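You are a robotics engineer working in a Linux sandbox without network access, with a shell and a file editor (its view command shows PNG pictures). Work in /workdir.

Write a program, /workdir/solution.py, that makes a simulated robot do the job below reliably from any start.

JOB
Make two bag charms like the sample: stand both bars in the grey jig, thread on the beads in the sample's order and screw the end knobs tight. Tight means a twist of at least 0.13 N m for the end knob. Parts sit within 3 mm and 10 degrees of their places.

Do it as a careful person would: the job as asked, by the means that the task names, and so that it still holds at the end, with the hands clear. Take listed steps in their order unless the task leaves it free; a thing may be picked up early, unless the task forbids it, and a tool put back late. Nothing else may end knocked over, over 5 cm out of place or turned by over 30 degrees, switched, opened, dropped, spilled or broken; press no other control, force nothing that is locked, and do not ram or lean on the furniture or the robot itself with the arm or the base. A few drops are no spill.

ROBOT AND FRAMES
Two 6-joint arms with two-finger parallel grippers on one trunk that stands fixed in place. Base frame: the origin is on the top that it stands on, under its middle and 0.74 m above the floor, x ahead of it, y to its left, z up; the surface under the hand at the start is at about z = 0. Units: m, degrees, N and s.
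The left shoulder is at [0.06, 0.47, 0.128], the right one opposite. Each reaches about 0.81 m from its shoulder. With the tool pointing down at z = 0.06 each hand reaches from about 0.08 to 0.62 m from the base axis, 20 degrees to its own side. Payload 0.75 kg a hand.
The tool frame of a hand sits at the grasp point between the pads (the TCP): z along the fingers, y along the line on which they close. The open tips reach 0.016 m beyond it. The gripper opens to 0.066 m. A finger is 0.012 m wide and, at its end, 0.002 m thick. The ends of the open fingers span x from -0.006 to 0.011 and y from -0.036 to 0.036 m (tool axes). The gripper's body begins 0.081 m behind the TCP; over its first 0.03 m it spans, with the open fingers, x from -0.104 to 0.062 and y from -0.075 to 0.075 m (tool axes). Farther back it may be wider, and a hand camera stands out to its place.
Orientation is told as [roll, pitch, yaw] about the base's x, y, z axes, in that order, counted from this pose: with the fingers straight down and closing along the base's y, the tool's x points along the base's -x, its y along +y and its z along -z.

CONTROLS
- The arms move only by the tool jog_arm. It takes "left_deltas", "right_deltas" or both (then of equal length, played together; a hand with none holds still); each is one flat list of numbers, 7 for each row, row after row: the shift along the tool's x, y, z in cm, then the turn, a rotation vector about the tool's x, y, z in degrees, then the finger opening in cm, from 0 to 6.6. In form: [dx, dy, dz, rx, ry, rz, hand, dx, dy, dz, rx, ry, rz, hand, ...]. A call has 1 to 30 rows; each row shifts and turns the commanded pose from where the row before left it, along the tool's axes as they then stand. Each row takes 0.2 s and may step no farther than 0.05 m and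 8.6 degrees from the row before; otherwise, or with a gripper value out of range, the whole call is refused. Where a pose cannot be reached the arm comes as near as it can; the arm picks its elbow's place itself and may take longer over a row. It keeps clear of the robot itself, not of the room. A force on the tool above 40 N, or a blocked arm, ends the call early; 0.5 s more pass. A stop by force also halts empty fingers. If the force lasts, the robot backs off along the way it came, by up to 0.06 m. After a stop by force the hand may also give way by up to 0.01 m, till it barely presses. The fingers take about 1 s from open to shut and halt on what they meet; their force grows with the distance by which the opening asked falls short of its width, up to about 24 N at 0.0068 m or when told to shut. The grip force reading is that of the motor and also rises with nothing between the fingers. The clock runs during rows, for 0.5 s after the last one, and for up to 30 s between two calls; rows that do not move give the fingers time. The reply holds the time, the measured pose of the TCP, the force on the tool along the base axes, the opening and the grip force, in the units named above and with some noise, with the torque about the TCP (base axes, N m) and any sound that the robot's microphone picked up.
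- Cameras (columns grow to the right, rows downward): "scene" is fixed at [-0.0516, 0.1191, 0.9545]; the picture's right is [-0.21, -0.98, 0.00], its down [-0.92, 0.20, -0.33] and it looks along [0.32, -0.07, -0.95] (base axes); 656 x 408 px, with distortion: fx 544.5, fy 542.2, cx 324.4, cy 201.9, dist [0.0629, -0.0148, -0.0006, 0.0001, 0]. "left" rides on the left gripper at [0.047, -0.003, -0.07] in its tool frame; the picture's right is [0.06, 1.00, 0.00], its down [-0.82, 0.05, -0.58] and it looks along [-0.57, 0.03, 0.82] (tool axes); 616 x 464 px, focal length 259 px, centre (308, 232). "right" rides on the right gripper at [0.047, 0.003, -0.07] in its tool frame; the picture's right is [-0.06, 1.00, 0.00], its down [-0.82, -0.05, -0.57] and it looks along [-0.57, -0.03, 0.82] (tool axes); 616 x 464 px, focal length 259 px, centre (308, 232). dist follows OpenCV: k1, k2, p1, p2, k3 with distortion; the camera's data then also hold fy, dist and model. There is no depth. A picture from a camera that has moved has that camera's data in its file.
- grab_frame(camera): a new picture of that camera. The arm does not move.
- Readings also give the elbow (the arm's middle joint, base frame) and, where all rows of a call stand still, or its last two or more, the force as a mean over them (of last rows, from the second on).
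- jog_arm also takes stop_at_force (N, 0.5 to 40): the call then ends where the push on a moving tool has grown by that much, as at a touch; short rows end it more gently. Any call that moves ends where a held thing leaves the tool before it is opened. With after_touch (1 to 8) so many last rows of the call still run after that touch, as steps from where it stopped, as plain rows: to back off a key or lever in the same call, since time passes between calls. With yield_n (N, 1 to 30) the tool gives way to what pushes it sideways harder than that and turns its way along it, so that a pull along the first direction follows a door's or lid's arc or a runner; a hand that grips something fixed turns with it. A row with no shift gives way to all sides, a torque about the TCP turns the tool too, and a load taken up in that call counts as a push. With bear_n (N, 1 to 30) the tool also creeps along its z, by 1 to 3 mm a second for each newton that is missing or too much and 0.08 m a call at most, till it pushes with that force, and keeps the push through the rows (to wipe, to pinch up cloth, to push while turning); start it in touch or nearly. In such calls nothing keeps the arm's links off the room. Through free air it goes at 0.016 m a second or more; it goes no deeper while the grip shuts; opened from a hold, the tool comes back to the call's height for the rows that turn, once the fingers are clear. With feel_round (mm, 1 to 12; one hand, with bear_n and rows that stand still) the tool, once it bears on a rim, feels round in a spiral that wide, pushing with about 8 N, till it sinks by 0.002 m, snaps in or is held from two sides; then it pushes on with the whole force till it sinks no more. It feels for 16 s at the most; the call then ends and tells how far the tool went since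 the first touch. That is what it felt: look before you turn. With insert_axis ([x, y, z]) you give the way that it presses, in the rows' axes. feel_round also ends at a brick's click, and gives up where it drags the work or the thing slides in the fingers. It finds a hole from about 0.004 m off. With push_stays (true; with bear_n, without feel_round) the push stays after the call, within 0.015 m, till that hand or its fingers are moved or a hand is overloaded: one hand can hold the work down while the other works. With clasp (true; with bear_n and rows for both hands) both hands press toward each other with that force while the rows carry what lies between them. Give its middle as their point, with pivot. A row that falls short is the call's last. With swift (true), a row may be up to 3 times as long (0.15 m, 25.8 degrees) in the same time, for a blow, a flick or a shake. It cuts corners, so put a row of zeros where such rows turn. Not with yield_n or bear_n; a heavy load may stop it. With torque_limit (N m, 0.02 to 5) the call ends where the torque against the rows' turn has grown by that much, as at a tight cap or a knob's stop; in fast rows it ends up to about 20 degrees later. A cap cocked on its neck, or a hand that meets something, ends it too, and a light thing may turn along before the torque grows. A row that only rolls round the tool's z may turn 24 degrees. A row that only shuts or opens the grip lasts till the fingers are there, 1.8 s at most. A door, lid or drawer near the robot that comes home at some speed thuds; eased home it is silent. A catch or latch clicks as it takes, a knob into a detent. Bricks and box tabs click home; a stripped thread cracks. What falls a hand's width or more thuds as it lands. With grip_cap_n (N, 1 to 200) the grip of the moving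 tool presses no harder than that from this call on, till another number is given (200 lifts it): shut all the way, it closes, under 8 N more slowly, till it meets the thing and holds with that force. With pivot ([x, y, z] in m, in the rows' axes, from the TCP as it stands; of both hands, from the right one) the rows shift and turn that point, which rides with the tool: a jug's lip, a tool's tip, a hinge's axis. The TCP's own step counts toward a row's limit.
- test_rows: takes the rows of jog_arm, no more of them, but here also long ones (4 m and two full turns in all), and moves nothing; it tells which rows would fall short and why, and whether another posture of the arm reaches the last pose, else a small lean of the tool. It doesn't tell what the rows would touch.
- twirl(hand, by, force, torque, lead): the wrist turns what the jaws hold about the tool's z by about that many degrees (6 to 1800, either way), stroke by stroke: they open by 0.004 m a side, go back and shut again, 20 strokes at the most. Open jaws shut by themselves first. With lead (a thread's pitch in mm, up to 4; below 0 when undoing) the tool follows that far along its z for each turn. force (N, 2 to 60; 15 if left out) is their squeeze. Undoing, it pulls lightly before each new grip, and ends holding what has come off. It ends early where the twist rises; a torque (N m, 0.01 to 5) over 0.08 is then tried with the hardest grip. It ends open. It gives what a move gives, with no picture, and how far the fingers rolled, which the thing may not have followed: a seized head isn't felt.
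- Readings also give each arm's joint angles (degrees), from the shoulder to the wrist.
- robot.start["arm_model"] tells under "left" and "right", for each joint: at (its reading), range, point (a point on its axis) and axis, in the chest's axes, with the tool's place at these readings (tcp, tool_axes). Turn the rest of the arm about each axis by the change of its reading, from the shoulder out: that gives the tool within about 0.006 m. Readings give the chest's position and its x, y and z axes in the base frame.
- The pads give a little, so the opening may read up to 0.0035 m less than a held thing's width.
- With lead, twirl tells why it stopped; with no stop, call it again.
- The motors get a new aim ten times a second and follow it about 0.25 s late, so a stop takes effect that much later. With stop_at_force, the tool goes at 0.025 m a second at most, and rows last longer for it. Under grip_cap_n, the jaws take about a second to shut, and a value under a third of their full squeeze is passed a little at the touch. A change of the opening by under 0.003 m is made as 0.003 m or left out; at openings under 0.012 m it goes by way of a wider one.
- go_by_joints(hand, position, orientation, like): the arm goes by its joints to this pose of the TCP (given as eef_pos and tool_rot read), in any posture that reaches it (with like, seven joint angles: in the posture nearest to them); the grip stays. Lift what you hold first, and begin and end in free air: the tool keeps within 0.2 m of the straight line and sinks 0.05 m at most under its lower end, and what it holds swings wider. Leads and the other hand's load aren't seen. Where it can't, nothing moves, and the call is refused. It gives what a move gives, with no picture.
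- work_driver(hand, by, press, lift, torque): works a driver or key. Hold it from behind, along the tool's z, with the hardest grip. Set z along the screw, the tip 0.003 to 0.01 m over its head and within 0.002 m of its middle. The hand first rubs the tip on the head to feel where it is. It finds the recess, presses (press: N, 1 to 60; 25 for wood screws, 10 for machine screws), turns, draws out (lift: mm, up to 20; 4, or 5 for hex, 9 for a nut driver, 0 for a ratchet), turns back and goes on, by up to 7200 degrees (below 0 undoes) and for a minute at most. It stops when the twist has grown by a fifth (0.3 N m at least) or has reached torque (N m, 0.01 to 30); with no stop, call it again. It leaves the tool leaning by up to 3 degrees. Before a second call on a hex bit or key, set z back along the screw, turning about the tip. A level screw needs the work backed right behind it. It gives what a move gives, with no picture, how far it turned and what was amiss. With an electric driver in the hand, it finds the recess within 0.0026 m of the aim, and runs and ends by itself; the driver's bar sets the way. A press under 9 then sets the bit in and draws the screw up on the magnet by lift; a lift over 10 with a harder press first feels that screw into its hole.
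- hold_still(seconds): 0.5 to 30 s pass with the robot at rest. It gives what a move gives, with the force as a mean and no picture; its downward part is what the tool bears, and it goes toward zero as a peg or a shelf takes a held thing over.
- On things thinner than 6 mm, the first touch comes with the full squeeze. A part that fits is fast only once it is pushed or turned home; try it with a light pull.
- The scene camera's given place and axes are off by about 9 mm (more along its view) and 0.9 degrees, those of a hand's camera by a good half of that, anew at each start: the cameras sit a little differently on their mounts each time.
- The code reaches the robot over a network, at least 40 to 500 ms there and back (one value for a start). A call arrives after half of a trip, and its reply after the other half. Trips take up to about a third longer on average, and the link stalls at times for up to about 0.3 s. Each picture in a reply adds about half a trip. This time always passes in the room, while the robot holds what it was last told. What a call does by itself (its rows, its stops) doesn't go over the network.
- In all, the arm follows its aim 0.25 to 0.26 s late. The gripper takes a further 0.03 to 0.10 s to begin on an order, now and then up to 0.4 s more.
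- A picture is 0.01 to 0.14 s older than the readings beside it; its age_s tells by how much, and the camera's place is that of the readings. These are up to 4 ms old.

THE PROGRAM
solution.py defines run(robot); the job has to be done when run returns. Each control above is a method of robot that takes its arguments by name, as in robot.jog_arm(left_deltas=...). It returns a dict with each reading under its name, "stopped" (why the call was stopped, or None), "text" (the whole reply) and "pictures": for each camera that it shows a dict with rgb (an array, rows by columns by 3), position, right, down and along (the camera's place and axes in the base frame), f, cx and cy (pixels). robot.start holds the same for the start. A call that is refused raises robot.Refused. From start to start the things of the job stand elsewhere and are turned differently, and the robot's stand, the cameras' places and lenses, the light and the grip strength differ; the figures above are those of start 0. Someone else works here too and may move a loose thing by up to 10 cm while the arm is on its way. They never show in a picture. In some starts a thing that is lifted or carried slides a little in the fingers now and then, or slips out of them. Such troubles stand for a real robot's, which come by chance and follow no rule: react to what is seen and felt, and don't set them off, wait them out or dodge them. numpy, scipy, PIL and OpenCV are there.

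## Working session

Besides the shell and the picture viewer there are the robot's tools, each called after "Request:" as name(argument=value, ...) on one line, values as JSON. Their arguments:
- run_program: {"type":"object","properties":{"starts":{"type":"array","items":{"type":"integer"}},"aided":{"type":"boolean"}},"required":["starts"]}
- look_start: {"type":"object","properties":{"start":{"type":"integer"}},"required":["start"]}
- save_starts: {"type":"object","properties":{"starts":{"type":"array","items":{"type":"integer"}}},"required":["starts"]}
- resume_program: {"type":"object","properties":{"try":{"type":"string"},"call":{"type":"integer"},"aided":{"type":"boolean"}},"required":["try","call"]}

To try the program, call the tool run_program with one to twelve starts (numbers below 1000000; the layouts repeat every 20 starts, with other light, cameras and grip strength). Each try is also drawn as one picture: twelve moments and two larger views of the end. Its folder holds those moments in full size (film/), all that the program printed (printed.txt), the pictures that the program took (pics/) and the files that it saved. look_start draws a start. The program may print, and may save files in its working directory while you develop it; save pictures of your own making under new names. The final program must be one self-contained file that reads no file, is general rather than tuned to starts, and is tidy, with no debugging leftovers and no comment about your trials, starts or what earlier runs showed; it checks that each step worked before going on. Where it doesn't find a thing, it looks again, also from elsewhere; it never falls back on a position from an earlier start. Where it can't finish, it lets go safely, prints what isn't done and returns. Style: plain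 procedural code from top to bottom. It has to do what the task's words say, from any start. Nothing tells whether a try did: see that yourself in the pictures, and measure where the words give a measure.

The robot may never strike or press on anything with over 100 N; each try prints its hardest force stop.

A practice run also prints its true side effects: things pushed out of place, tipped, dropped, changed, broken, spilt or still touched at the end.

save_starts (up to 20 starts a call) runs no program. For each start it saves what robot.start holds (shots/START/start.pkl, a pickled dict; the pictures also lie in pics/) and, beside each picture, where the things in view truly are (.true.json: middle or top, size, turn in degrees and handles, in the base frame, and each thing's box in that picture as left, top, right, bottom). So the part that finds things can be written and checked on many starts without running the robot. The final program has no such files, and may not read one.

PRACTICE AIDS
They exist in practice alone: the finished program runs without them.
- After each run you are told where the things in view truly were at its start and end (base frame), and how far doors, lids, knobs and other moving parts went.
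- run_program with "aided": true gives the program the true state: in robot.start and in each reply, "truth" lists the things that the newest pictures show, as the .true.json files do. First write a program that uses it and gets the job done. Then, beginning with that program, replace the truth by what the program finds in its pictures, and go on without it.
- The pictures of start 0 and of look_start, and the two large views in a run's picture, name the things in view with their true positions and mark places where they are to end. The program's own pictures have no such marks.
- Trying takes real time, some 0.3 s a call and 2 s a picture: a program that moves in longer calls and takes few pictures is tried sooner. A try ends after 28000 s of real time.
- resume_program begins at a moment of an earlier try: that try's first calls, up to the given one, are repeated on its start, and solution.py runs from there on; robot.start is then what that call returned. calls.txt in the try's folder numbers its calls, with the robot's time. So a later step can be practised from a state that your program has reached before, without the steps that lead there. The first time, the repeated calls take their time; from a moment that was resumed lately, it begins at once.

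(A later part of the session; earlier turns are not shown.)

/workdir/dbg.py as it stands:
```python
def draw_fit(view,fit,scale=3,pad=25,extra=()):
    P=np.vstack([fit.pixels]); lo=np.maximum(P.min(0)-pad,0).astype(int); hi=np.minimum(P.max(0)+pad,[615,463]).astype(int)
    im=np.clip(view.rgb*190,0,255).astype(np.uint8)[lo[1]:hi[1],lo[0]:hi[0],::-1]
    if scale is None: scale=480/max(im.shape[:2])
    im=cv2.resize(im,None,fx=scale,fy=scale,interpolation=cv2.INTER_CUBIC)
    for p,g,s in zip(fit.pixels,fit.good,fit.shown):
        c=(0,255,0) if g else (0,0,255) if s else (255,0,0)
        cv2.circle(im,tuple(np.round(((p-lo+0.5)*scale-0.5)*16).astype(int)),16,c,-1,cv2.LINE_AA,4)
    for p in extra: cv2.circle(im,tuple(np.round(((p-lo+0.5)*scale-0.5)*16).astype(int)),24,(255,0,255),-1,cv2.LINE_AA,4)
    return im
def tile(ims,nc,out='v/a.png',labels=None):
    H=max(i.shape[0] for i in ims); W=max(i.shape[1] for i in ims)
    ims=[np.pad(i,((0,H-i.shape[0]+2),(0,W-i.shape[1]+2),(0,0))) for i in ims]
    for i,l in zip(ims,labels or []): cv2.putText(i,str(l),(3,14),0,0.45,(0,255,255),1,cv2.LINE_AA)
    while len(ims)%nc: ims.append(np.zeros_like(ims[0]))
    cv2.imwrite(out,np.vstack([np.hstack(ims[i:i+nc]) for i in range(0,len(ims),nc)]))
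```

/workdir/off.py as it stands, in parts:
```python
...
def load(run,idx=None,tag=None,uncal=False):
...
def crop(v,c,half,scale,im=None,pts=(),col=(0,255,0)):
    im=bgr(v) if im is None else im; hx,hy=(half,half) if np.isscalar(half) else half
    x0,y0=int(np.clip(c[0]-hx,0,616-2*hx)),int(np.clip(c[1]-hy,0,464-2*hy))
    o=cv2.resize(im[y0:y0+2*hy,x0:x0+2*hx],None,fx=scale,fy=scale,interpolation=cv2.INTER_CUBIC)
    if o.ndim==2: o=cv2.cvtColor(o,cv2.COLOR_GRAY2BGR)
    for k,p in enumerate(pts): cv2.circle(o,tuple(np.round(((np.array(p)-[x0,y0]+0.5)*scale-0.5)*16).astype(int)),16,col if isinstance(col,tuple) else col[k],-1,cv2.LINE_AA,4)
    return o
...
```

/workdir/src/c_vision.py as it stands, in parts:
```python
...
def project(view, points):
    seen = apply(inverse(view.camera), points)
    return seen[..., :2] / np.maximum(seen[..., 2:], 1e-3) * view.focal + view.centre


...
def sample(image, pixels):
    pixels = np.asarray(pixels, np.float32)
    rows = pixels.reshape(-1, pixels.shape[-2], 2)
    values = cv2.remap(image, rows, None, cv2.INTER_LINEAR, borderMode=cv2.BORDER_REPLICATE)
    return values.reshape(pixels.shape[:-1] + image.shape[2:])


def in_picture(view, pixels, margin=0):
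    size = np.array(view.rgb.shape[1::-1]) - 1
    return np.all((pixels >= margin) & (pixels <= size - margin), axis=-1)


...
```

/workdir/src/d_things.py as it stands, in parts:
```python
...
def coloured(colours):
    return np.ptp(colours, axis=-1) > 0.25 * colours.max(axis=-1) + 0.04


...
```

```bash
cd /workdir; cat src/h_pick.py src/i_thread.py src/j_job.py
```

```text
# ---------------------------------------------------------------- taking a bead or a knob

def grasp_of(thing, yaw, lean):
    """The tool's pose at which the pads hold the thing by its middle, with their lowest corner off the floor."""
    over = min(KINDS[thing.kind][1] / 2 - 2.6 * MM, 5 * MM)
    slope, side = np.tan(max(abs(lean), 1e-6)), np.copysign(1, lean)
    inside = (min(over / slope, PAD_WIDTH / np.cos(lean) - over * slope) - over * slope) / 2
    corner = thing.pose[:3, 3] - rotation(UP * yaw) @ [side * inside, 0, over]
    return pose(corner, tool_axes(yaw, lean)) @ pose([-side * PAD_WIDTH / 2, 0, -FINGERTIP])


def opening_for(kind):
    return 2 * KINDS[kind][0] + 12 * MM


def grasp_plan(arm, thing, leans):
    """The best way for this arm to take the thing with one of these leans, or None."""
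    options = []
    for lean, cost in leans.items():
        for yaw, off in yaws_from(arm, thing.pose[:3, 3]):
            grasp = grasp_of(thing, yaw, lean)
            options.append(SimpleNamespace(cost=cost + 0.3 * off, poses=[grasp, shifted(grasp, UP * 0.04)],
                                           arm=arm, thing=thing, yaw=yaw, lean=lean))
    return choose(arm, options, opening_for(thing.kind), id(thing))


def measure_thing(view, thing, reach, sights):
    """Measure a thing that lies within this reach of where it was seen, and tell whether it does.

    Its height comes from where this line of sight crosses the earlier ones.
    """
    spread = np.r_[3 * MM, 3 * MM, 2 * MM, [0.01 * DEG] * 3]
    fit = fit_round(view, thing.kind, thing.pose, grid(np.eye(3)[0], reach, np.eye(3)[1], reach), spread)
    say('  ', thing.kind, 'fit %.2f c%.2f s%.2f' % (fit.score, fit.colour, fit.strength), (fit.pose[:3, 3] - thing.pose[:3, 3]) / MM, truth_of(view, thing))  # dev
    if fit.score < 0.3 or fit.colour < 0.4 or fit.strength < 0.42:
        return False
    eye = view.camera[:3, 3]
    line = unit(fit.pose[:3, 3] - eye)
    sights.append((np.eye(3) - np.outer(line, line), eye))
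    weights = sights[:1] + [(across / len(sights[1:]), start) for across, start in sights[1:]]
    weights.append((np.diag([0, 0, 0.02]), UP * thing.height))
    crossing = np.linalg.solve(sum(across for across, _ in weights), sum(across @ start for across, start in weights))
    height = np.clip(crossing[2], thing.height - 7 * MM, thing.height + 7 * MM)
    thing.pose = pose(eye + line * (height - eye[2]) / line[2], thing.pose[:3, :3])
    say('      dz %.1f size dz %.1f' % ((height - thing.height) / MM, (fit.pose[2, 3] - thing.height) / MM))  # dev
    return True


def pick_up(job, plan):
    """Take a bead or a knob as planned. Gives its pose in the tool's frame, or None if it is not there."""
    arm, thing, sights = plan.arm, plan.thing, []

    def over_thing(rise):
        return shifted(grasp_of(thing, plan.yaw, plan.lean), UP * rise)

    arm.grip = opening_for(thing.kind)
    shifts = np.array([[38, 0, 50], [45, 0, 85], [0, 45, 50], [0, -45, 50], [20, 0, 45], [0, 0, 45]]) * MM
    first = choose(arm, [SimpleNamespace(cost=cost, poses=[over_thing(0) @ pose(-shift)])
                         for cost, shift in enumerate(shifts)], arm.grip)
    travel(arm, over_thing(40 * MM) if first is None else first.poses[0])
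    if not measure_thing(look(arm), thing, 12 * MM, sights):
        return None
    move(arm, over_thing(32 * MM), over_thing(16 * MM))
    for tolerance in np.array([0, 1.7, 2, 2.5, 3]) * MM:
        view = look(arm)
        if not measure_thing(view, thing, 5 * MM, sights):
            break
        rep(arm, over_thing(0), ' grasp')  # dev
        if np.abs(miss_of(arm, over_thing(0))).max() < tolerance:
            return close_on(job, arm, view, plan)
        step_through(arm, over_thing, [0] if tolerance else [5 * MM, 0])
    lift(arm, 40 * MM)
    return None


def close_on(job, arm, view, plan):
    """Grip the thing between the open fingers and lift it. Gives its pose in the tool's frame."""
    held = inverse(view.tool) @ pose(plan.thing.pose[:3, 3], rotation(UP * plan.yaw))
    held[1, 3] = 0
    set_grip(arm, 0)
    arm.holding, arm.source = plan.thing.kind, view.tool
    forget(job, plan.thing)
    lift(arm, 35 * MM)
    return measure_held(look(arm), held)


def measure_held(view, held):
    """The pose of the held bead or knob in the tool's frame, as the picture shows it.

    The picture tells the line of sight to the thing well and its distance badly. So the thing is put on that
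    line, at the nearest point; if that is far off, at the point that a slide up or down would lead to.
    """
    kind, guess = view.arm.holding, view.tool @ held
    shifts = grid(UP, 9 * MM, view.tool[:3, 1], 1.5 * MM, 0.3 * MM)
    fit = fit_round(view, kind, guess, shifts, np.r_[2 * MM, 1 * MM, 2 * MM, np.array([0.01, 3, 0.01]) * DEG])
    if fit.score < 0.4:
        say('  held ?? %.2f' % fit.score)  # dev
        return held
    sight, change = unit(fit.pose[:3, 3] - view.camera[:3, 3]), fit.pose[:3, 3] - guess[:3, 3]
    slid = abs(np.cross(change, sight) @ view.tool[:3, 1]) > 1.6 * MM
    weighted = sight * [1, 1, 0.06 if slid else 1]
    change = change - sight * (change @ weighted) / (sight @ weighted)
    say('  held%s %.2f c%.2f s%.2f w %.1f' % (' SLID' * int(slid), fit.score, fit.colour, fit.strength, view.grip / MM), held[:3, 3] / MM, guess[:3, :3].T @ change / MM, 'fit', difference(view.tool @ held, fit.pose)[[0, 1, 2, 4]] * [1000, 1000, 1000, 57.3], truth_in_hand(view, kind))  # dev
    return pose(apply(inverse(view.tool), guess[:3, 3] + change), held[:3, :3])


def fetch(job, k, kind):
    """Take a thing of this kind with an arm that can bring it to this bar. Gives its pose in the tool's frame."""
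    arms = [job.right, job.left] if kind == "knob" else [job.left, job.right]
    near = np.array([0.28, arms[0].side * 0.2, 0])

    def best_plan():
        things = [thing for thing in job.loose if thing.kind == kind]
        for arm in arms if things else []:
            leans = leans_at_bar(job, arm, k, kind)
            plan = cheapest(grasp_plan(arm, thing, leans) for thing in things)
            if plan is not None:
                return plan
        return None

    def plan_after(view):
        note_things(job, view)
        return best_plan()

    plan = best_plan()
    for _ in range(6):
        for arm in arms:
            if plan is None:
                bring_out(job, arm)
                arm.grip = OPEN
                plan = search(arm, plan_after, near)
        if plan is None:
            raise Trouble(f"no {name_of(kind)} is to be seen within reach")
        bring_out(job, plan.arm)
        held = pick_up(job, plan)
        if held is not None:
            return held
        say('NOT PICKED', kind)  # dev
        forget(job, plan.thing)
        near, plan = plan.thing.pose[:3, 3], None
    raise Trouble(f"a {name_of(kind)} cannot be picked up")


# ---------------------------------------------------------------- threading

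def tip_of(job, k):
    return apply(jig_slot(job, k), [0, 0, BAR_HEIGHT])


def over_tip(tip, kind, held, yaw, rise):
    """The tool's pose at which the held thing is upright, with its underside so far above the bar's tip."""
    return pose(tip + UP * (KINDS[kind][1] / 2 + rise), rotation(UP * yaw)) @ inverse(held)


def plain_grip(lean=0.0):
    return pose([0, 0, 11 * MM], tool_axes(0, lean).T)


def threading_plan(job, arm, k, kind, held, spare=8 * MM):
    """The best heading for the hand at the bar, or None."""
    tip = tip_of(job, k)
    options = [SimpleNamespace(cost=0.3 * off, yaw=yaw,
                               poses=[over_tip(tip, kind, held, yaw, rise) for rise in (32 * MM, -24 * MM)])
               for yaw, off in yaws_from(arm, tip)]
    return choose(arm, options, 30 * MM, ("charm", k), "jig", spare=spare)


def leans_at_bar(job, arm, k, kind):
    """The leans of the hand at which it can bring a thing to this bar, each with its cost."""
    plans = {lean: threading_plan(job, arm, k, kind, plain_grip(lean)) for lean in LEANS}
    return {lean: plan.cost + 5 * abs(lean) for lean, plan in plans.items() if plan is not None}


def look_at_bar(job, arm, k, kind, held, rise):
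    """Hover over the bar and measure the jig from there. Gives the picture and the hand's heading."""
    for _ in range(3):
        plan = threading_plan(job, arm, k, kind, held) or threading_plan(job, arm, k, kind, held, 3 * MM)
        if plan is None:
            raise Trouble("a bar is out of reach")
        hover = over_tip(tip_of(job, k) + rotation(UP * plan.yaw) @ [2 * MM, 0, 0], kind, held, plan.yaw, rise)
        travel(arm, hover, 5 * MM)
        settle(arm, hover, 2 * MM, 2)
        view = look(arm)
        if jig_in_place(job, view):
            return view, plan.yaw
        find_jig_again(job, arm)
    raise Trouble("the jig cannot be measured")


def slide_on(arm, goal, deepest):
    """Lower the held thing in short steps until something bears it. Gives its depth under the bar's tip."""
    free, width = 3.5, arm.width
    for rise in np.array([19, 12, 8, 5, 2.5, 0, -2.5, -5, -8, -12, -19]) * MM:
        if rise < -deepest or miss_of(arm, goal(rise))[2] < 1.5 * MM:
            continue
        move(arm, goal(rise))
        rep(arm, goal(rise), ' at %.1f' % (rise / MM))  # dev
        if rise > 6 * MM:
            free = max(free, arm.force[2])
        elif arm.force[2] > free + 3.5 or arm.width < width - 0.6 * MM or miss_of(arm, goal(rise))[2] > 6.5 * MM:
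            break
    return -miss_of(arm, goal(0))[2]


def set_on_bar(job, arm, k, held):
    """Lower the held thing over the bar's tip, let go of it and lift the hand."""
    kind = arm.holding
    deepest, enough = (9 * MM, 3.2 * MM) if kind == "knob" else (20 * MM, 10 * MM)
    for ahead, aside in np.array([[0, 0], [0, 0], [1.5, 0], [-1.5, 0], [0, 0], [0, 1.3], [0, -1.3], [3, 0], [-3, 0]]):
        view, yaw = look_at_bar(job, arm, k, kind, held, 30 * MM)
        held = measure_held(view, held)
        tip = measure_tip(view, tip_of(job, k))
        say('  AIM', np.round(apply(view.tool, held[:3, 3]) - tip, 5).tolist(), 'yaw %.0f' % (yaw / DEG))  # dev
        aim = tip + rotation(UP * yaw) @ [ahead * MM, aside * MM, 0]
        depth = slide_on(arm, lambda rise: over_tip(aim, kind, held, yaw, rise), deepest)
        if depth > enough:
            relax(arm)
            set_grip(arm, opening_for(kind))
            lift(arm, deepest + 25 * MM)
            return
        say('MISSED', kind)  # dev
        jammed = depth > 4 * MM and arm.force[2] > 8
        lift(arm, 15 * MM + max(depth, 0))
        if jammed:
            raise Trouble(f"a {name_of(kind)} sits askew in the fingers")
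    raise Trouble(f"a {name_of(kind)} does not go onto its bar")


def load_bar(job, k, kind):
    """Bring a part to the bar, unless one was let go there and has not been looked at yet."""
    charm = job.charms[k]
    if charm.last_grip is None:
        held = fetch(job, k, kind)
        try:
            set_on_bar(job, job.working, k, held)
        except Dropped:
            say('DROPPED', kind, tool_pose(job.working)[:3, 3] / MM)  # dev
            clear_hand(job.working)
        charm.last_grip = held


def stack_top(job, k, count):
    """The point on which the next bead lies, after so many have been threaded."""
    return apply(jig_slot(job, k), UP * (COLLAR_HEIGHT + sum(KINDS[bead][1] for bead in job.charms[k].beads[:count])))


def check_standing(job, k, view):
    """Give up unless the picture shows the bar or one of its coloured beads in place."""
    charm = job.charms[k]
    shares = [side_share(view, stack_top(job, k, n), kind) for n, kind in enumerate(charm.beads) if kind != "white"]
    say('STANDING?', np.round(shares, 2), bar_shows(view, jig_slot(job, k), 50 * MM))  # dev
    if max(shares, default=0) < 0.3 and not bar_shows(view, jig_slot(job, k), 50 * MM):
        charm.standing = False
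        raise Hopeless("a bar no longer stands in the jig")


def thread_bead(job, k, kind):
    load_bar(job, k, kind)
    charm = job.charms[k]
    view, _ = look_at_bar(job, job.working, k, kind, charm.last_grip, 26 * MM)
    charm.last_grip = None
    foot = stack_top(job, k, len(charm.beads))
    say('THREADED', kind, '%.2f' % side_share(view, foot, kind))  # dev
    if side_share(view, foot, kind) < 0.45:
        check_standing(job, k, view)
        raise Trouble(f"a {kind} bead has not got onto its bar")
    charm.beads.append(kind)


# ---------------------------------------------------------------- screwing

def knob_depth(charm):
    """How far the knob's underside is below the bar's tip."""
    return THREAD_START + min(charm.turned / (2 * np.pi), THREAD_TURNS) * THREAD_PITCH


def knob_on_bar(job, arm, k):
    """Look for a knob on this bar. Gives the place of the tip inside it, or None."""
    arm.grip = opening_for("knob")
    view, _ = look_at_bar(job, arm, k, "knob", plain_grip(), 26 * MM)
    rise = UP * (KINDS["knob"][1] / 2 - knob_depth(job.charms[k]))
    fit = fit_round(view, "knob", pose(tip_of(job, k) + rise), grid(np.eye(3)[0], 6 * MM, np.eye(3)[1], 6 * MM),
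                    np.r_[3 * MM, 3 * MM, 0.3 * MM, [0.01 * DEG] * 3])
    say('KNOB on bar %.2f c%.2f s%.2f' % (fit.score, fit.colour, fit.strength), (fit.pose[:3, 3] - rise - tip_of(job, k)) / MM)  # dev
    if fit.score > 0.3 and fit.colour > 0.7:
        return fit.pose[:3, 3] - rise
    check_standing(job, k, view)
    return None


def roll(arm, angle, row=20 * DEG, lead=0.0, **options):
    count = int(np.ceil(abs(angle) / row - 0.01)) or 1
    step = np.array([0, 0, lead / (2 * np.pi), 0, 0, 1]) * angle / count
    reply = send_rows(arm, [step] * count, **options)
    if reply["stopped"]:
        arm.lead = np.zeros(6)
    return reply


def wrist_angle(arm):
    """The angle of the last joint, counted in the sense in which a knob is screwed on."""
    return -arm.side * arm.joints[5]


def around_knob(arm, tip, rise):
    """The upright pose round the knob, with the hand's heading as it is."""
    return over_tip(tip, "knob", plain_grip(), heading(tool_pose(arm)[:3, 1]) - np.pi / 2, rise)


def stroke(arm, charm, tip, middle, angle, row, **options):
    """Take the knob anew, press it down a little and turn it, with the wrist passing this middle angle halfway.

    Gives the twist at the end, and whether the stroke was cut short.
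    """
    roll(arm, middle - angle / 2 - wrist_angle(arm))
    goal = around_knob(arm, tip, -knob_depth(charm))
    settle(arm, goal, 1.3 * MM, 8)
    rep(arm, goal, ' regrip')  # dev
    set_grip(arm, 0)
    if arm.width < LEAST_ON_A_BEAD:
        raise Trouble("the fingers have not closed on the knob")
    move(arm, shifted(tool_pose(arm), -UP * 2 * MM))
    start = wrist_angle(arm)
    reply = roll(arm, angle, row, THREAD_PITCH, **options)
    charm.turned += wrist_angle(arm) - start
    twist = reply[arm.name + "_torque"][2] if arm.width > LEAST_ON_A_BEAD else 0.0
    say('   stroke %.1f of %.0f' % ((wrist_angle(arm) - start) / DEG, angle / DEG), 'Tz', twist, 'w %.1f' % (arm.width / MM), 'STOP' * bool(reply['stopped']), knob_truth(arm))  # dev
    relax(arm)
    set_grip(arm, SCREWING_OPENING)
    return twist, bool(reply["stopped"])


def tighten(arm, charm, tip):
    """Turn the knob on in short strokes. Tells whether it ends tight.

    Quick strokes, which twist hardest, take turns with slow ones, which give the beads time to settle.
    A pad that slips pushes the knob aside, so each stroke grips it from another side, which centres it again.
    """
    twists = []
    for count in range(31):
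        middle = wrap(count * 144 * DEG) / 2
        if count % 2:
            stroke(arm, charm, tip, middle, 28 * DEG, DEG)
            continue
        twists.append(stroke(arm, charm, tip, middle, 23 * DEG, 23 * DEG)[0])
        if len(twists) >= 3 and max(twists[-3:]) < SNUG:
            break
        if len(twists) >= 7 and np.mean(twists[-4:]) >= SNUG and twists[-1] >= TIGHT:
            say('TIGHTENED turned %.0f' % (charm.turned / DEG), [round(t * 100) for t in twists])  # dev
            return True
    say('TIGHTENED not, turned %.0f' % (charm.turned / DEG), [round(t * 100) for t in twists])  # dev
    return False


def screw_down(arm, charm, tip):
    """Spin the knob down in long strokes until it resists, and tighten it."""
    step_through(arm, lambda rise: around_knob(arm, tip, rise - knob_depth(charm)), (12 * MM, 0))
    for _ in range(18):
        twist, cut_short = stroke(arm, charm, tip, 0, 220 * DEG, 15 * DEG, torque_limit=SNUG)
        if (cut_short or twist >= SNUG) and tighten(arm, charm, tip):
            return
    raise Trouble("a knob does not get tight")


def screw_knob(job, k):
    load_bar(job, k, "knob")
    charm = job.charms[k]
    upright = threading_plan(job, job.right, k, "knob", plain_grip())
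    arm = bring_out(job, job.left if upright is None else job.right)
    tip = knob_on_bar(job, arm, k)
    if tip is None:
        charm.last_grip, charm.turned = None, 0.0
        raise Trouble("a knob has not stayed on its bar")
    screw_down(arm, charm, tip)
    lift(arm, 35 * MM)
    if knob_on_bar(job, arm, k) is None:
        raise Trouble("a knob is not to be seen on its bar")
    charm.tight = True


# ---------------------------------------------------------------- the job

def bring_out(job, arm):
    """Give this arm the table to itself."""
    if job.working is not arm:
        park(job.working)
        job.working = arm
    return arm


def clear_hand(arm):
    """Put what the hand holds back where it came from, open the fingers and lift them clear."""
    def over_source(rise):
        return shifted(arm.source, UP * rise)

    if arm.holding:
        try:
            travel(arm, over_source(50 * MM), 45 * MM)
            step_through(arm, over_source, (35 * MM, 26 * MM))
            if arm.holding == "bar":
                seat_bar(arm, over_source)
            else:
                step_through(arm, over_source, np.array([14, 8, 1]) * MM)
        except Trouble as trouble:
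            print(f"While putting a part back: {trouble}.")
    set_grip(arm, max(arm.grip, 30 * MM))
    lift(arm, max(0.16 - tool_pose(arm)[2, 3], 0.01))


def persist(job, step, *arguments):
    """Try a step until it has worked, but not for ever."""
    for tries_left in reversed(range(6)):
        try:
            return step(job, *arguments)
        except Trouble as trouble:
            say('TROUBLE', step.__name__, trouble, tool_pose(job.working)[:3, 3] / MM)  # dev
            clear_hand(job.working)
            if not tries_left or isinstance(trouble, Hopeless):
                raise
            print(f"Trying again, as {trouble}.")


def prepare_left(job):
    """Calibrate the left arm, and find the beads with it."""
    arm = bring_out(job, job.left)
    job.jig, views = calibrate(arm, job.jig)
    show_cal(arm)  # dev
    arm.room_floor = 0.02
    update_room(job)
    for view in views:
        note_things(job, view)
    beads = [thing.pose[:3, 3] for thing in job.loose if thing.kind != "knob"]
    note_things(job, look_from_above(arm, np.median(beads, axis=0) if beads else np.array([0.28, 0.2])))
    say(show_loose(job))  # dev


def make_charms(job):
    bring_out(job, job.right)
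    survey(job)
    order = persist(job, read_sample)
    prepare_left(job)
    for _ in job.charms:
        persist(job, move_bar)
    for k in range(2):
        for kind in order:
            persist(job, thread_bead, k, kind)
    for k in range(2):
        persist(job, screw_knob, k)


def report(job):
    for number, charm in enumerate(job.charms, 1):
        undone = [words for words, done in (("its bar does not stand in the jig", charm.standing),
                                            ("it lacks beads", len(charm.beads) == BEADS_ON_A_BAR),
                                            ("it has no tight knob", charm.tight)) if not done]
        print(f"Charm {number} is " + ("not done: " + ", ".join(undone) if undone else "done") + ".")


def run(robot):
    robot = Proxy(robot)  # dev
    job = SimpleNamespace(room={}, loose=[], in_holder=[True, True])
    job.left, job.right = make_arm(robot, "left", job.room), make_arm(robot, "right", job.room)
    job.charms = [SimpleNamespace(standing=False, beads=[], last_grip=None, turned=0.0, tight=False) for _ in range(2)]
    job.working = job.left
    DEV.job = job  # dev
    for stage in (make_charms, lambda job: clear_hand(job.working), lambda job: park(job.working)):
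        try:
            stage(job)
        except (Trouble, robot.Refused) as trouble:
            print(f"Stopped, as {trouble}.")
    report(job)
    summary()  # dev
```

```bash
cd /workdir; cat att.py; echo ------; cat att2.py; echo ------; cat stray.py; echo -----; cat dev/e32.py; echo ----; cat dev/p.py
```

```text
from stray import *
import itertools
def attitudes(kind, step=12):
    return [rotation(UP * toward) @ rotation([0, tilt, 0]) for tilt in np.radians(np.arange(0, 181 if kind == "knob" else 91, step))
            for toward in np.linspace(0, 2 * np.pi, 1 + int(360 / step * np.sin(tilt)), endpoint=False)]
def scores(v, kind, p, reach=9*MM):
    out = outline_of(kind)
    sh = grid(v.camera[:3, 0], reach, v.camera[:3, 1], reach, 0.5*MM)
    res = [best_shift(v, out, pose(p, a), sh) for a in attitudes(kind, 15)]
    return np.array([r[1] for r in res]), [r[0] for r in res]
if __name__ == '__main__':
    ims=[];labs=[]
    for run in sys.argv[1:]:
      for (kind,p,tilt),vs in closeups(run).items():
        t0=time.time(); A = attitudes(kind, 15)
        p=np.array(p); q = p + np.r_[vs[0].job.jig[:2,3] - [t for t in vs[0].truth if 'jig' in t['name']][0]['centre'][:2], 0] if any('jig' in t['name'] for t in vs[0].truth) else p
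        S = [scores(v, kind, q) for v in vs]
        T = lambda i: round(np.degrees(np.arccos(A[i][2,2])))
        H = lambda i: round(np.degrees(heading(A[i][:,2])))
        best = int(np.argmax(sum(s[0] for s in S)))
        trip = [int(np.argmax(sum(S[j][0] for j in c))) for c in itertools.combinations(range(len(vs)), 3)]
        print(run, kind, tilt, '->', T(best), H(best), 'single', [T(int(np.argmax(s[0]))) for s in S], 'triples', [T(i) for i in trip], np.round([s[0][best] for s in S],2), '%.1fs'%(time.time()-t0))
        for n in range(5):
            if n<len(vs):
                v=vs[n]; f=S[n][1][best]; pts=project(v,apply(f,outline_of(kind)(apply(inverse(f),v.camera[:3,3]))[0]))
                ims.append(crop(v,project(v,f[:3,3]),32,2.3,pts=pts)); labs.append('%d %s %d>%d'%(v.index,kind[:2],tilt,T(best)))
            else: ims.append(np.zeros((147,147,3),np.uint8)); labs.append('')
    tile(ims,10,labels=labs)
------
from att import *
D=[]
for run in ('079','080'):
    for (kind,p,tilt),vs in closeups(run).items():
        p=np.array(p); J=[t for t in vs[0].truth if 'jig' in t['name']]
        q = p + np.r_[vs[0].job.jig[:2,3] - J[0]['centre'][:2], 0] if J else p
        D.append((kind,q,tilt,vs))
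def sc(v,kind,p,a,off,k):
    frame=pose(p,a); eye=apply(inverse(frame), v.camera[:3,3]); prof=profile_of(kind)
    shifts=grid(v.camera[:3, 0], 9*MM, v.camera[:3, 1], 9*MM, 0.45*MM)
    pts,out=round_outline(eye,prof)
    def edge(pts,out):
        n=off*edge_normals(v,frame,pts,out); px=project(v,apply(frame,pts)+shifts[:,None])
        c=np.linalg.norm(sample(v.rgb,px+n)-sample(v.rgb,px-n),axis=2); return np.mean(c/(c+k),axis=1)
    s=edge(pts,out); vis=abs(unit(eye)[2])
    if kind=='knob': return s.max(), s.max(), s.max()
    b=edge(*circle(eye,BORE_RADIUS,np.sign(eye[2])*(prof[-1,1]-COUNTERSINK)))
    old=((s*40+b*16)/56 if vis>0.55 else s).max()
    cp,_=circle(eye,1.0,0,8); z=UP*np.sign(eye[2])*(prof[-1,1]-0.5*COUNTERSINK)
    g=lambda r: sample(v.rgb.max(axis=2),project(v,apply(frame,cp*r+z)+shifts[:,None])).mean(axis=1)
    i,o=g(1.5*MM),g(4.6*MM); dark=(o-i)/(o+i+0.05)
    return old,(s+0.4*(b-0.5*s)*vis).max(),(s+0.3*vis*(dark-0.15)).max()
import multiprocessing as mp
def work(a):
    i,off,k=a; kind,q,tilt,vs=D[i]; A=attitudes(kind,15)
    return np.array([[sc(v,kind,q,x,off,k) for x in A] for v in vs])
if __name__=='__main__':
  ref=None
  for off,k in ((1.2,0.06),(0.8,0.06),(0.8,0.15)):
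    with mp.Pool(4) as P: R=P.map(work,[(i,off,k) for i in range(len(D))])
    if ref is None: ref=[int(np.argmax(r[:,:,0].sum(0))) for r in R]
    for var in range(3):
        bad={1:0,2:0,3:0,4:0}; tot=dict(bad); kb=dict(bad)
        for (kind,q,tilt,vs),r,b in zip(D,R,ref):
            ax=np.array(attitudes(kind,15))[:,:,2]; d=ax@ax[b]; d=d if kind=='knob' else np.abs(d)
            for n in bad:
                for c in itertools.combinations(range(len(vs)),n):
                    w=d[np.argmax(r[list(c),:,var].sum(0))]<np.cos(25*DEG); tot[n]+=1
                    if kind=='knob': kb[n]+=int(w)
                    else: bad[n]+=int(w)
        print(off,k,var,bad,'knob',kb,tot)
------
from off import *
import re, ast
def closeups(run):
    rows=[]
    for l in open(glob.glob('runs/'+run+'*')[0]+'/log.txt'):
        m=re.match(r'\[\d+ \d+s v(\d+)\] CLOSE (\w+) (\[.*\]) (\d+) (\d+)',l)
        if m: rows.append((int(m[1]),m[2],tuple(ast.literal_eval(m[3])),int(m[4]),int(m[5])))
    V=load(run,[r[0] for r in rows]); G={}
    for i,kind,p,tilt,slant in rows: G.setdefault((kind,p,tilt),[]).append(V[i]); V[i].slant=slant
    return G
if __name__=='__main__':
    ims=[];labs=[]
    for (kind,p,tilt),vs in closeups(sys.argv[1]).items():
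        for n in range(5):
            if n<len(vs): v=vs[n]; ims.append(crop(v,project(v,np.array(p)),40,1.9)); labs.append('%d %s %d'%(v.index,kind[:2],tilt))
            else: ims.append(np.zeros((152,152,3),np.uint8)); labs.append('')
    tile(ims,10,labels=labs)
-----
_send_rows = send_rows
DROP = SimpleNamespace(share=None)
def send_rows(arm, steps, **options):
    if DROP.share is None: return _send_rows(arm, steps, **options)
    at = max(1, int(len(steps) * DROP.share)); DROP.share = None
    rows = [np.r_[step[:3] * 100, step[3:] / DEG, 0 if n < at else 2.6] for n, step in enumerate(steps[:at + 3])]
    arm.holding, arm.grip = None, 26 * MM
    control(arm, "jog_arm", **{arm.name + "_deltas": np.ravel(rows).tolist()}); arm.lead = np.zeros(6)
    return {'stopped': 'x'}
def all_true(robot):
    return [t for t in robot.r.grab_frame(camera='scene')['truth'] if t['name'].split()[-1] in ('bead', 'knob')]
def run(robot):
    robot = Proxy(robot)
    job = restore(robot, RUN, VIEW)
    for a in (job.left, job.right): a.lead = np.zeros(6); a.holding = None
    rng = np.random.default_rng(VIEW + len(RUN) + int(RUN[-2:]))
    for n, kind in enumerate(['knob'] * 2 + ['teal', 'white', 'pink', 'yellow', 'blue'] * 2):
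        try:
            held = fetch(job, n % 2, kind); arm = job.working
            DROP.share = rng.uniform(0.15, 0.95)
            look_at_bar(job, arm, n % 2, kind, held, 30 * MM)
        except Trouble as t:
            print(kind, np.round(tool_pose(job.working)[:3, 3] / MM), '' if 'on its way' in str(t) else t, end='; ')
        DROP.share = None; clear_hand(job.working)
    park(job.working); robot.hold_still(seconds=3)
    T = {}
    for arm in (job.left, job.right):
        bring_out(job, arm); arm.grip = OPEN
        def note(view):
            for t in DEV.reply['truth']:
                if t['name'].split()[-1] in ('bead', 'knob'): T[tuple(t['centre'])] = t
        search(arm, note, np.array([0.28, arm.side * 0.2]))
    print('CALL', DEV.calls, 'VIEW', len(DEV.views) - 1)
    job.loose = [SimpleNamespace(kind='knob' if 'knob' in t['name'] else t['name'].split()[0], pose=pose(t['centre']), height=t['centre'][2], tilt=t['tilt']) for t in T.values()]
    print([(t.kind, *np.round(t.pose[:3, 3] / MM).astype(int).tolist(), t.tilt) for t in job.loose], np.round(job.jig[:3, 3] / MM), round(heading(job.jig[:3, 0]) / DEG))
    update_room(job)
    for arm in (job.right, job.left):
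        for thing in job.loose:
            p = thing.pose[:3, 3]
            if (p[1] < -0.04) != (arm is job.right) or thing.kind in ('red', 'purple') or p[2] < 0: continue
            bring_out(job, arm); arm.grip = 40 * MM; out = heading(p - arm.points[1])
            for side, slant in ((0, 15), (-120, 40), (-40, 40), (40, 40), (120, 40)):
                options = [SimpleNamespace(cost=abs(d) / 20 + (dist - 0.125) * 50 + abs(lean - slant + 15) / 10, poses=[camera_on(arm, p, tool_axes(out + (side + d) * DEG, lean * DEG), dist, [-np.sin((slant - lean) * DEG), 0, np.cos((slant - lean) * DEG)])])
                           for d in (0, 20, -20) for dist in (0.125, 0.15, 0.18) for lean in (slant - 15, slant - 30)]
                o = choose(arm, options, arm.grip + 0.01)
                if o is not None:
                    try: travel(arm, o.poses[0]); DEV.target = p; look(arm); say('CLOSE', thing.kind, p.tolist(), thing.tilt, slant)
                    except Trouble as t: print(t)
----
RUN, VIEW = '073_start82', 37
```

```bash
cd /workdir; cat dev/hooks.py; ls runs | tail -30; cat /tmp/bash_jobs.1000/76fd3d49be01/stdout | tail -30
```

```text
# ================================================================ development hooks
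import pickle, time, traceback, inspect
np.set_printoptions(suppress=True, precision=2, linewidth=220)
DEV = SimpleNamespace(views=[], calls=0, t=0.0, truth={}, log=[], start=None)
class Proxy:
    def __init__(s, robot): s.r = robot; s.start = robot.start; s.Refused = robot.Refused; DEV.aided = 'truth' in robot.start
    def __getattr__(s, name):
        def call(**kw):
            reply = getattr(s.r, name)(**kw); DEV.calls += 1
            DEV.t = reply.get('time_s', DEV.t); DEV.reply = reply
            if reply.get('stopped'): log('   [call %d stopped: %s]' % (DEV.calls, reply['stopped'][:150]))
            if odd(reply): log('   [call %d %s]' % (DEV.calls, odd(reply)))
            return reply
        return call
def arm_state(arm): return {k: (list(v) if k == 'whites' else v) for k, v in vars(arm).items() if k not in ('robot', 'room')}
_make_view = make_view
def make_view(arm, picture):
    view = _make_view(arm, picture)
    tag = '/'.join(f.function for f in reversed(inspect.stack(0)[2:6]) if f.function not in ('run', 'dev_run', '<module>', 'job_run', 'look'))
    p = {k: picture[k] for k in ('position', 'right', 'down', 'along', 'f', 'cx', 'cy')}
    p['png'] = cv2.imencode('.jpg' if False else '.png', np.asarray(picture['rgb']), [cv2.IMWRITE_PNG_COMPRESSION, 1])[1]
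    view.index = len(DEV.views); DEV.views.append(1)
    with open('views.pk', 'ab') as f: pickle.dump(dict(picture=p, arm=arm_state(arm), tag=tag, call=DEV.calls, t=DEV.t, truth=DEV.reply.get('truth'), job=job_state()), f)
    return view
def log(line): open('log.txt', 'a').write(line + '\n'); DEV.log.append(line)
def say(*a): log('[%d %.0fs v%d] ' % (DEV.calls, DEV.t, len(DEV.views) - 1) + ' '.join(map(str, a)))
def summary():
    odd = [l for l in DEV.log if any(w in l for w in ('MISSED', 'DROPPED', 'TROUBLE', 'NOT PICKED', 'SLID', 'heard'))]
    for l in odd[:5]: print(l[:70])
    print(len(odd), 'events;', [l[l.index('turned'):] for l in DEV.log if 'TIGHTENED' in l])
def show_cal(arm):
    m = difference(arm.told_mount, arm.mount); b = difference(np.eye(4), arm.base)
    say(arm.name, 'dq', arm.offsets / DEG, 'cam', m[:3] / MM, m[3:] / DEG, 'base', b[:3] / MM, b[3:] / DEG)
def truth(robot, name): return [t for t in robot.start['truth'] if t['name'] == name]
def rep(arm, goal, tag):
    t = tool_pose(arm); d = goal[:3,:3].T @ miss_of(arm, goal); m = miss_of(arm, goal); y = goal[:3, 1]; x = np.cross(y, UP)
    say(tag, 'miss out/side/up', np.array([m @ x, m @ y, m[2]]) / MM, 'rot', (difference(goal, t)[3:] / DEG).round(1), 'Fz', arm.force[2], 'w %.1f' % (arm.width / MM))
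def extra(reply):
    return ' | '.join(l for l in reply['text'].split('\n') if not l.startswith(('left_', 'right_', 'chest', 'time_s')))
def true_things(kind):
    return [t for t in DEV.reply.get('truth') or [] if t['name'].split()[-1] != 'jig' and 'holder' not in t['name'] and kind in t['name'].split()]
def truth_of(view, thing):
    T = true_things(thing.kind)
    if not T: return ''
    t = min(T, key=lambda t: np.linalg.norm(np.array(t['centre']) - thing.pose[:3, 3]))
    return 'true %s tilt %s' % ([round(c * 1000) for c in t['centre']], t['tilt'])
def truth_in_hand(view, kind):
    T = true_things(kind)
    if not T: return ''
    t = min(T, key=lambda t: np.linalg.norm(np.array(t['centre']) - view.tool[:3, 3]))
    return 'true-tool %s tilt %s' % (np.round((np.array(t['centre']) - view.tool[:3, 3]) * 1000), t['tilt'])
def show_loose(job): return ' '.join('%s(%.0f,%.0f,%.0f)' % (t.kind, *t.pose[:3, 3] / MM) for t in job.loose)
def job_state():
    j = getattr(DEV, 'job', None)
    return None if j is None else {k: v for k, v in vars(j).items() if k not in ('left', 'right', 'room', 'working')} | {'working_name': j.working.name}
def restore(robot, run, index):
    with open('/workdir/runs/' + run + '/views.pk', 'rb') as f: R = [pickle.load(f) for _ in range(index + 1)]
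    job = SimpleNamespace(room={}, **R[-1]['job'])
    if not hasattr(job, 'fixed'): job.fixed = post_points(np.zeros(3), 0.03, 0.5)
    for name in ('left', 'right'):
        state = [r['arm'] for r in R if r['arm']['name'] == name]
        arm = SimpleNamespace(robot=robot, room=job.room, **state[-1]) if state else None
        if arm: take_readings(arm, robot.start); arm.holding = getattr(arm, 'holding', None)
        setattr(job, name, arm)
    job.working = getattr(job, getattr(job, 'working_name', 'right')); DEV.job = job; update_room(job)
    return job

def odd(r): return ' '.join(l for l in r['text'].split('\n') if l.startswith('heard'))
def knob_truth(arm):
    if not DEV.aided: return ''
    T = arm.robot.r.grab_frame(camera='right').get('truth') or []; DEV.calls += 1
    return ' '.join('z%d y%d t%s' % (round(t['centre'][2] * 1000), t['yaw'], t['tilt']) for t in T if 'knob' in t['name'] and np.linalg.norm(t['centre'] - tool_pose(arm)[:3, 3]) < 0.04)
def dev_drop(arm):
    if not DEV.aided: return
    T = arm.robot.r.grab_frame(camera='scene').get('truth') or []; DEV.calls += 1
    say('  lying:', [(t['name'], t['centre'], t['tilt']) for t in T if t['tilt'] > 10])
073_start85
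073_start86
073_start87
073_start91
073_start98
074_start98
075_start98
076_start100
076_start101
076_start102
076_start103
076_start104
076_start105
076_start106
076_start107
076_start108
076_start109
076_start110
076_start111
077_start112
077_start113
077_start114
077_start115
077_start116
077_start117
077_start118
077_start119
078_start116
079_start86
080_start82
2
1.2 0.06 0 {1: 26, 2: 20, 3: 9, 4: 1} knob {1: 15, 2: 15, 3: 7, 4: 1} {1: 115, 2: 221, 3: 213, 4: 103}
1.2 0.06 1 {1: 26, 2: 37, 3: 27, 4: 12} knob {1: 15, 2: 15, 3: 7, 4: 1} {1: 115, 2: 221, 3: 213, 4: 103}
1.2 0.06 2 {1: 8, 2: 3, 3: 1, 4: 0} knob {1: 15, 2: 15, 3: 7, 4: 1} {1: 115, 2: 221, 3: 213, 4: 103}
0.8 0.06 0 {1: 23, 2: 17, 3: 7, 4: 1} knob {1: 15, 2: 14, 3: 7, 4: 1} {1: 115, 2: 221, 3: 213, 4: 103}
0.8 0.06 1 {1: 24, 2: 29, 3: 21, 4: 10} knob {1: 15, 2: 14, 3: 7, 4: 1} {1: 115, 2: 221, 3: 213, 4: 103}
0.8 0.06 2 {1: 7, 2: 4, 3: 1, 4: 0} knob {1: 15, 2: 14, 3: 7, 4: 1} {1: 115, 2: 221, 3: 213, 4: 103}
```

```bash
cd /workdir; cat off.py; ls runs/078_start116 runs/079_start86; cat runs/079_start86/printed.txt | head -20; cat runs/080_start82/printed.txt | head -20; sed -n '200,215p' runs/079_start86/calls.txt | cut -c1-150; wc -l runs/079_start86/calls.txt; grep -c . runs/077_start116/calls.txt; sed -n '262,275p' runs/077_start116/calls.txt | cut -c1-200
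```

```text
import pickle,glob,time,sys,json
exec(''.join(l for f in sorted(glob.glob('src/[a-y]_*.py')) for l in open(f) if not l.rstrip().endswith('# dev')))
exec(open('dbg.py').read())
np.set_printoptions(suppress=True,precision=2,linewidth=200)
def raw(run):
    run=glob.glob('runs/'+run+'*')[0] if not run.startswith('runs/') else run
    out=[]
    with open(run+'/views.pk','rb') as f:
        while True:
            try: out.append(pickle.load(f))
            except EOFError: return out
def load(run,idx=None,tag=None,uncal=False):
    R=raw(run); last={r['arm']['name']:r['arm'] for r in R}; V={}
    for k,r in enumerate(R):
        if idx is not None and k not in idx: continue
        if tag is not None and tag not in r['tag']: continue
        a=dict(r['arm']); 
        if not a['offsets'].any() and not uncal:
            for key in('offsets','mount','base'): a[key]=last[a['name']][key]
        a['whites']=list(a['whites'][:-1] if len(a['whites'])<12 else a['whites'])
        arm=SimpleNamespace(**a,room={}); p=dict(r['picture']); p['rgb']=cv2.imdecode(p['png'],1)
        v=make_view(arm,p); v.tag=r['tag']; v.index=k; v.call=r['call']; v.truth=r['truth']; v.raw=p['rgb']; v.t=r['t']; v.job=SimpleNamespace(**r['job']) if r.get('job') else None; V[k]=v
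    return V
def bgr(v): return np.ascontiguousarray(v.raw[:,:,::-1])
def shown(v): return np.clip(v.rgb*190,0,255).astype(np.uint8)[:,:,::-1].copy()
def crop(v,c,half,scale,im=None,pts=(),col=(0,255,0)):
    im=bgr(v) if im is None else im; hx,hy=(half,half) if np.isscalar(half) else half
    x0,y0=int(np.clip(c[0]-hx,0,616-2*hx)),int(np.clip(c[1]-hy,0,464-2*hy))
    o=cv2.resize(im[y0:y0+2*hy,x0:x0+2*hx],None,fx=scale,fy=scale,interpolation=cv2.INTER_CUBIC)
    if o.ndim==2: o=cv2.cvtColor(o,cv2.COLOR_GRAY2BGR)
    for k,p in enumerate(pts): cv2.circle(o,tuple(np.round(((np.array(p)-[x0,y0]+0.5)*scale-0.5)*16).astype(int)),16,col if isinstance(col,tuple) else col[k],-1,cv2.LINE_AA,4)
    return o
def tri(obs):
    A=np.zeros((3,3));b=np.zeros(3)
    for v,p in obs:
        d=sight_lines(v,np.array(p,float)); M=np.eye(3)-np.outer(d,d); A+=M; b+=M@v.camera[:3,3]
    return np.linalg.solve(A,b)
def each(run,want=lambda tag:True):
    for k,r in enumerate(raw(run)):
        if not want(r['tag']): continue
        a=dict(r['arm']); a['whites']=list(a['whites'][:-1] if len(a['whites'])<12 else a['whites'])
        arm=SimpleNamespace(**a,room={}); p=dict(r['picture']); p['rgb']=cv2.imdecode(p['png'],1)
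        v=make_view(arm,p); v.tag=r['tag']; v.index=k; v.call=r['call']; v.truth=r['truth']; v.raw=p['rgb']; v.t=r['t']; v.job=SimpleNamespace(**r['job']) if r.get('job') else None
        yield k,v
if __name__=='__main__':
    run=sys.argv[1]
    if len(sys.argv)==2:
        for k,r in enumerate(raw(run)): print(k,r['call'],r['arm']['name'],r['tag'])
    else:
        nc=int(sys.argv[2]); sc=float(sys.argv[3]); idx=[]
        for a in sys.argv[4:]: idx+=list(range(int(a.split('-')[0]),int(a.split('-')[-1])+1))
        V=load(run,idx); tile([cv2.resize(bgr(V[k]),None,fx=sc,fy=sc,interpolation=cv2.INTER_AREA) for k in idx if k in V],nc,labels=['%d c%d %s'%(k,V[k].call,V[k].tag[-30:]) for k in idx if k in V])
runs/078_start116:
calls.txt
film
film.png
pics
printed.txt
solution.py

runs/079_start86:
calls.txt
film
film.png
log.txt
pics
printed.txt
solution.py
views.pk
knob [220. -52. 152.] ; knob [262. -48. 154.] ; teal [258. -21. 152.] ; white [188.  12. 155.] ; pink [298.   3. 154.] ; yellow [189.  12. 155.] ; blue [219. -51. 150.] ; teal [208.  27. 151.] ; white [369.  23. 151.] ; pink [258.  69. 156.] ; yellow [247.  -9. 150.] ; blue [305.  47. 154.] ; CALL 208 VIEW 71
[('teal', 240, -127, 8, 93), ('white', 412, 56, 9, 0), ('pink', 433, 190, 14, 47), ('yellow', 262, 39, 5, 0), ('blue', 245, -18, 8, 68), ('teal', 233, 86, 7, 180), ('white', 247, 47, 5, 0), ('pink', 376, 67, 12, 0), ('yellow', 294, 13, 8, 82), ('blue', 454, 163, 11, 0), ('knob', 327, 32, 8, 0), ('knob', 222, -59, 32, 0), ('purple', 447, 181, 11, 0), ('red', 391, 151, 12, 0)] [205. -19.  24.] 116
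knob [252. -91. 155.] ; knob [ 350. -256.  154.] ; teal [284. 142. 154.] ; white [247.  70. 154.] ; pink [243. -36. 153.] ; yellow [218.  83. 155.] ; blue [367. 160. 155.] ; teal [243.  67. 156.] ; white [249. -32. 152.] ; pink [278. 169. 156.] ; yellow [255.   1. 157.] ; blue [191.   1. 153.] ; CALL 234 VIEW 81
[('teal', 319, 187, 12, 87), ('white', 312, 38, 5, 0), ('pink', 292, 193, 12, 0), ('yellow', 295, 92, 9, 0), ('blue', 287, 149, 11, 0), ('teal', 303, 166, 12, 87), ('white', 319, 147, 9, 0), ('pink', 207, 133, 8, 180), ('yellow', 262, 183, 12, 82), ('blue', 246, 50, 7, 0), ('knob', 320, -126, 8, 136), ('knob', 82, -161, 10, 45), ('red', 325, 207, 12, 0), ('purple', 361, 258, 11, 0)] [215. -23.  24.] 131
200 265.9 s jog_arm
201 268.5 s jog_arm
202 268.7 s grab_frame
203 270.1 s jog_arm
204 270.3 s grab_frame
205 271.3 s jog_arm
206 272.2 s jog_arm
207 272.4 s grab_frame
208 273.8 s jog_arm
209 274.9 s jog_arm
210 275.0 s grab_frame
211 277.9 s jog_arm
212 279.3 s jog_arm
213 280.1 s jog_arm
214 283.4 s jog_arm
215 283.5 s grab_frame
442 runs/079_start86/calls.txt
537
262 361.7 s jog_arm
263 362.0 s grab_frame
264 363.2 s jog_arm
265 364.2 s jog_arm
266 364.5 s grab_frame
267 365.6 s jog_arm
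268 365.9 s grab_frame
269 367.3 s jog_arm
270 368.4 s jog_arm
271 368.8 s grab_frame
272 371.9 s jog_arm
273 373.2 s hold_still
274 374.6 s jog_arm
275 375.6 s jog_arm
```

```bash
cd /workdir; python off.py 079 | sed -n '55,74p'; python off.py 080 | sed -n '62,84p'; python off.py 079 3 0.8 52 54 56 58 60 62 64 66 68
```

```text
54 173 left search/look_from_above
55 175 left search/look_from_above
56 177 left search/look_from_above
57 179 left search/look_from_above
58 181 left search/look_from_above
59 183 left search/look_from_above
60 185 left search/look_from_above
61 187 left search/look_from_above
62 190 right search/look_from_above
63 192 right search/look_from_above
64 194 right search/look_from_above
65 196 right search/look_from_above
66 198 right search/look_from_above
67 200 right search/look_from_above
68 202 right search/look_from_above
69 204 right search/look_from_above
70 206 right search/look_from_above
71 208 right search/look_from_above
72 210 right _run_module_as_main/_run_code
73 213 right _run_module_as_main/_run_code
61 188 left fetch/pick_up/close_on
62 195 left search/look_from_above
63 197 left search/look_from_above
64 199 left search/look_from_above
65 201 left search/look_from_above
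66 203 left search/look_from_above
67 205 left search/look_from_above
68 207 left search/look_from_above
69 209 left search/look_from_above
70 211 left search/look_from_above
71 213 left search/look_from_above
72 216 right search/look_from_above
73 218 right search/look_from_above
74 220 right search/look_from_above
75 222 right search/look_from_above
76 224 right search/look_from_above
77 226 right search/look_from_above
78 228 right search/look_from_above
79 230 right search/look_from_above
80 232 right search/look_from_above
81 234 right search/look_from_above
82 236 right _run_module_as_main/_run_code
83 238 right _run_module_as_main/_run_code
```

View /workdir/v/a.png

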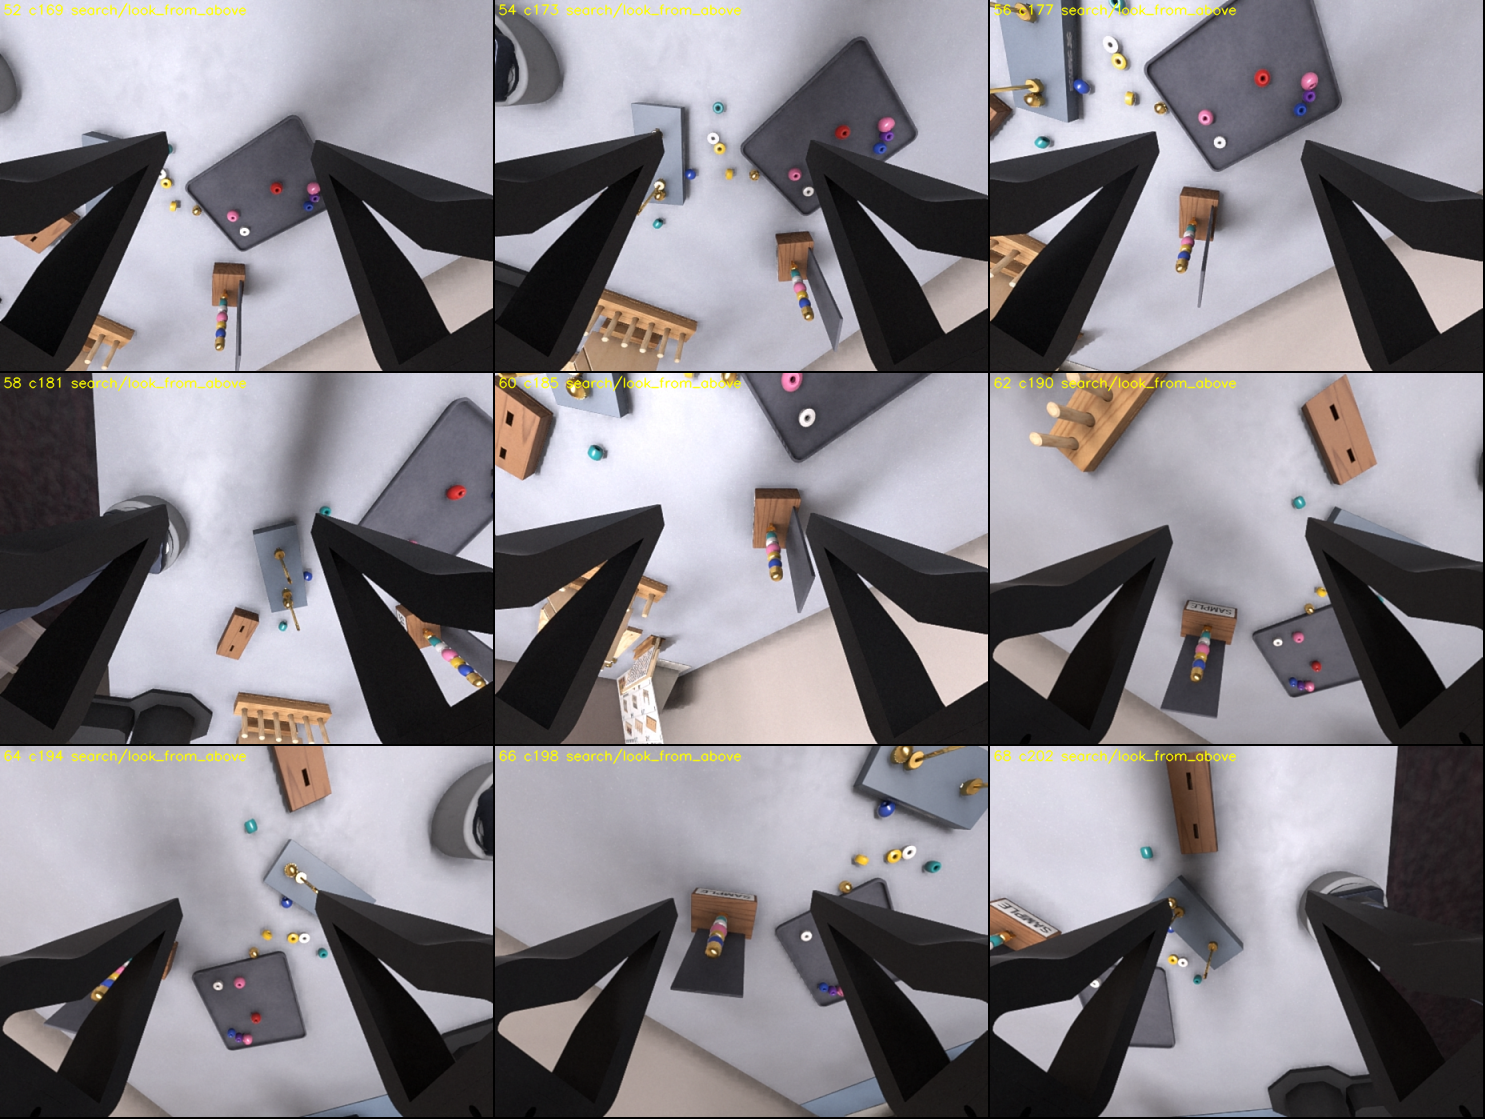

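```bash
cd /workdir; cp -r src src_bak8; cat > f1.py <<'E'
from off import *
def ground_of(view): return cv2.resize(cv2.medianBlur(np.uint8(np.clip(view.grey[::4, ::4], 0, 1.5) * 170), 25), view.grey.shape[::-1]) / 170
ims=[];labs=[]
for run,idx in (('079',range(52,72)),('080',range(62,82))):
    V=load(run,list(idx))
    for k,v in V.items():
        for t in v.truth:
            if t['name']=='white bead' and t['centre'][2]<0.007:
                px=project(v,np.array(t['centre']))
                if not in_picture(v,px,20) or sample(v.free,px[None,None]).min()<1: continue
                g=ground_of(v); d=(v.grey-g)
                m=(np.abs(d)>0.13)&~coloured(v.rgb)
                ims+= [crop(v,px,24,3), crop(v,px,24,3,im=np.uint8(np.clip(128+d*400,0,255))), crop(v,px,24,3,im=np.uint8(m*255))]; labs+=['%s %d'%(run,k),'','']
tile(ims[:72],9,labels=labs[:72]); print(len(ims))
E
python f1.py
```

```text
84
```

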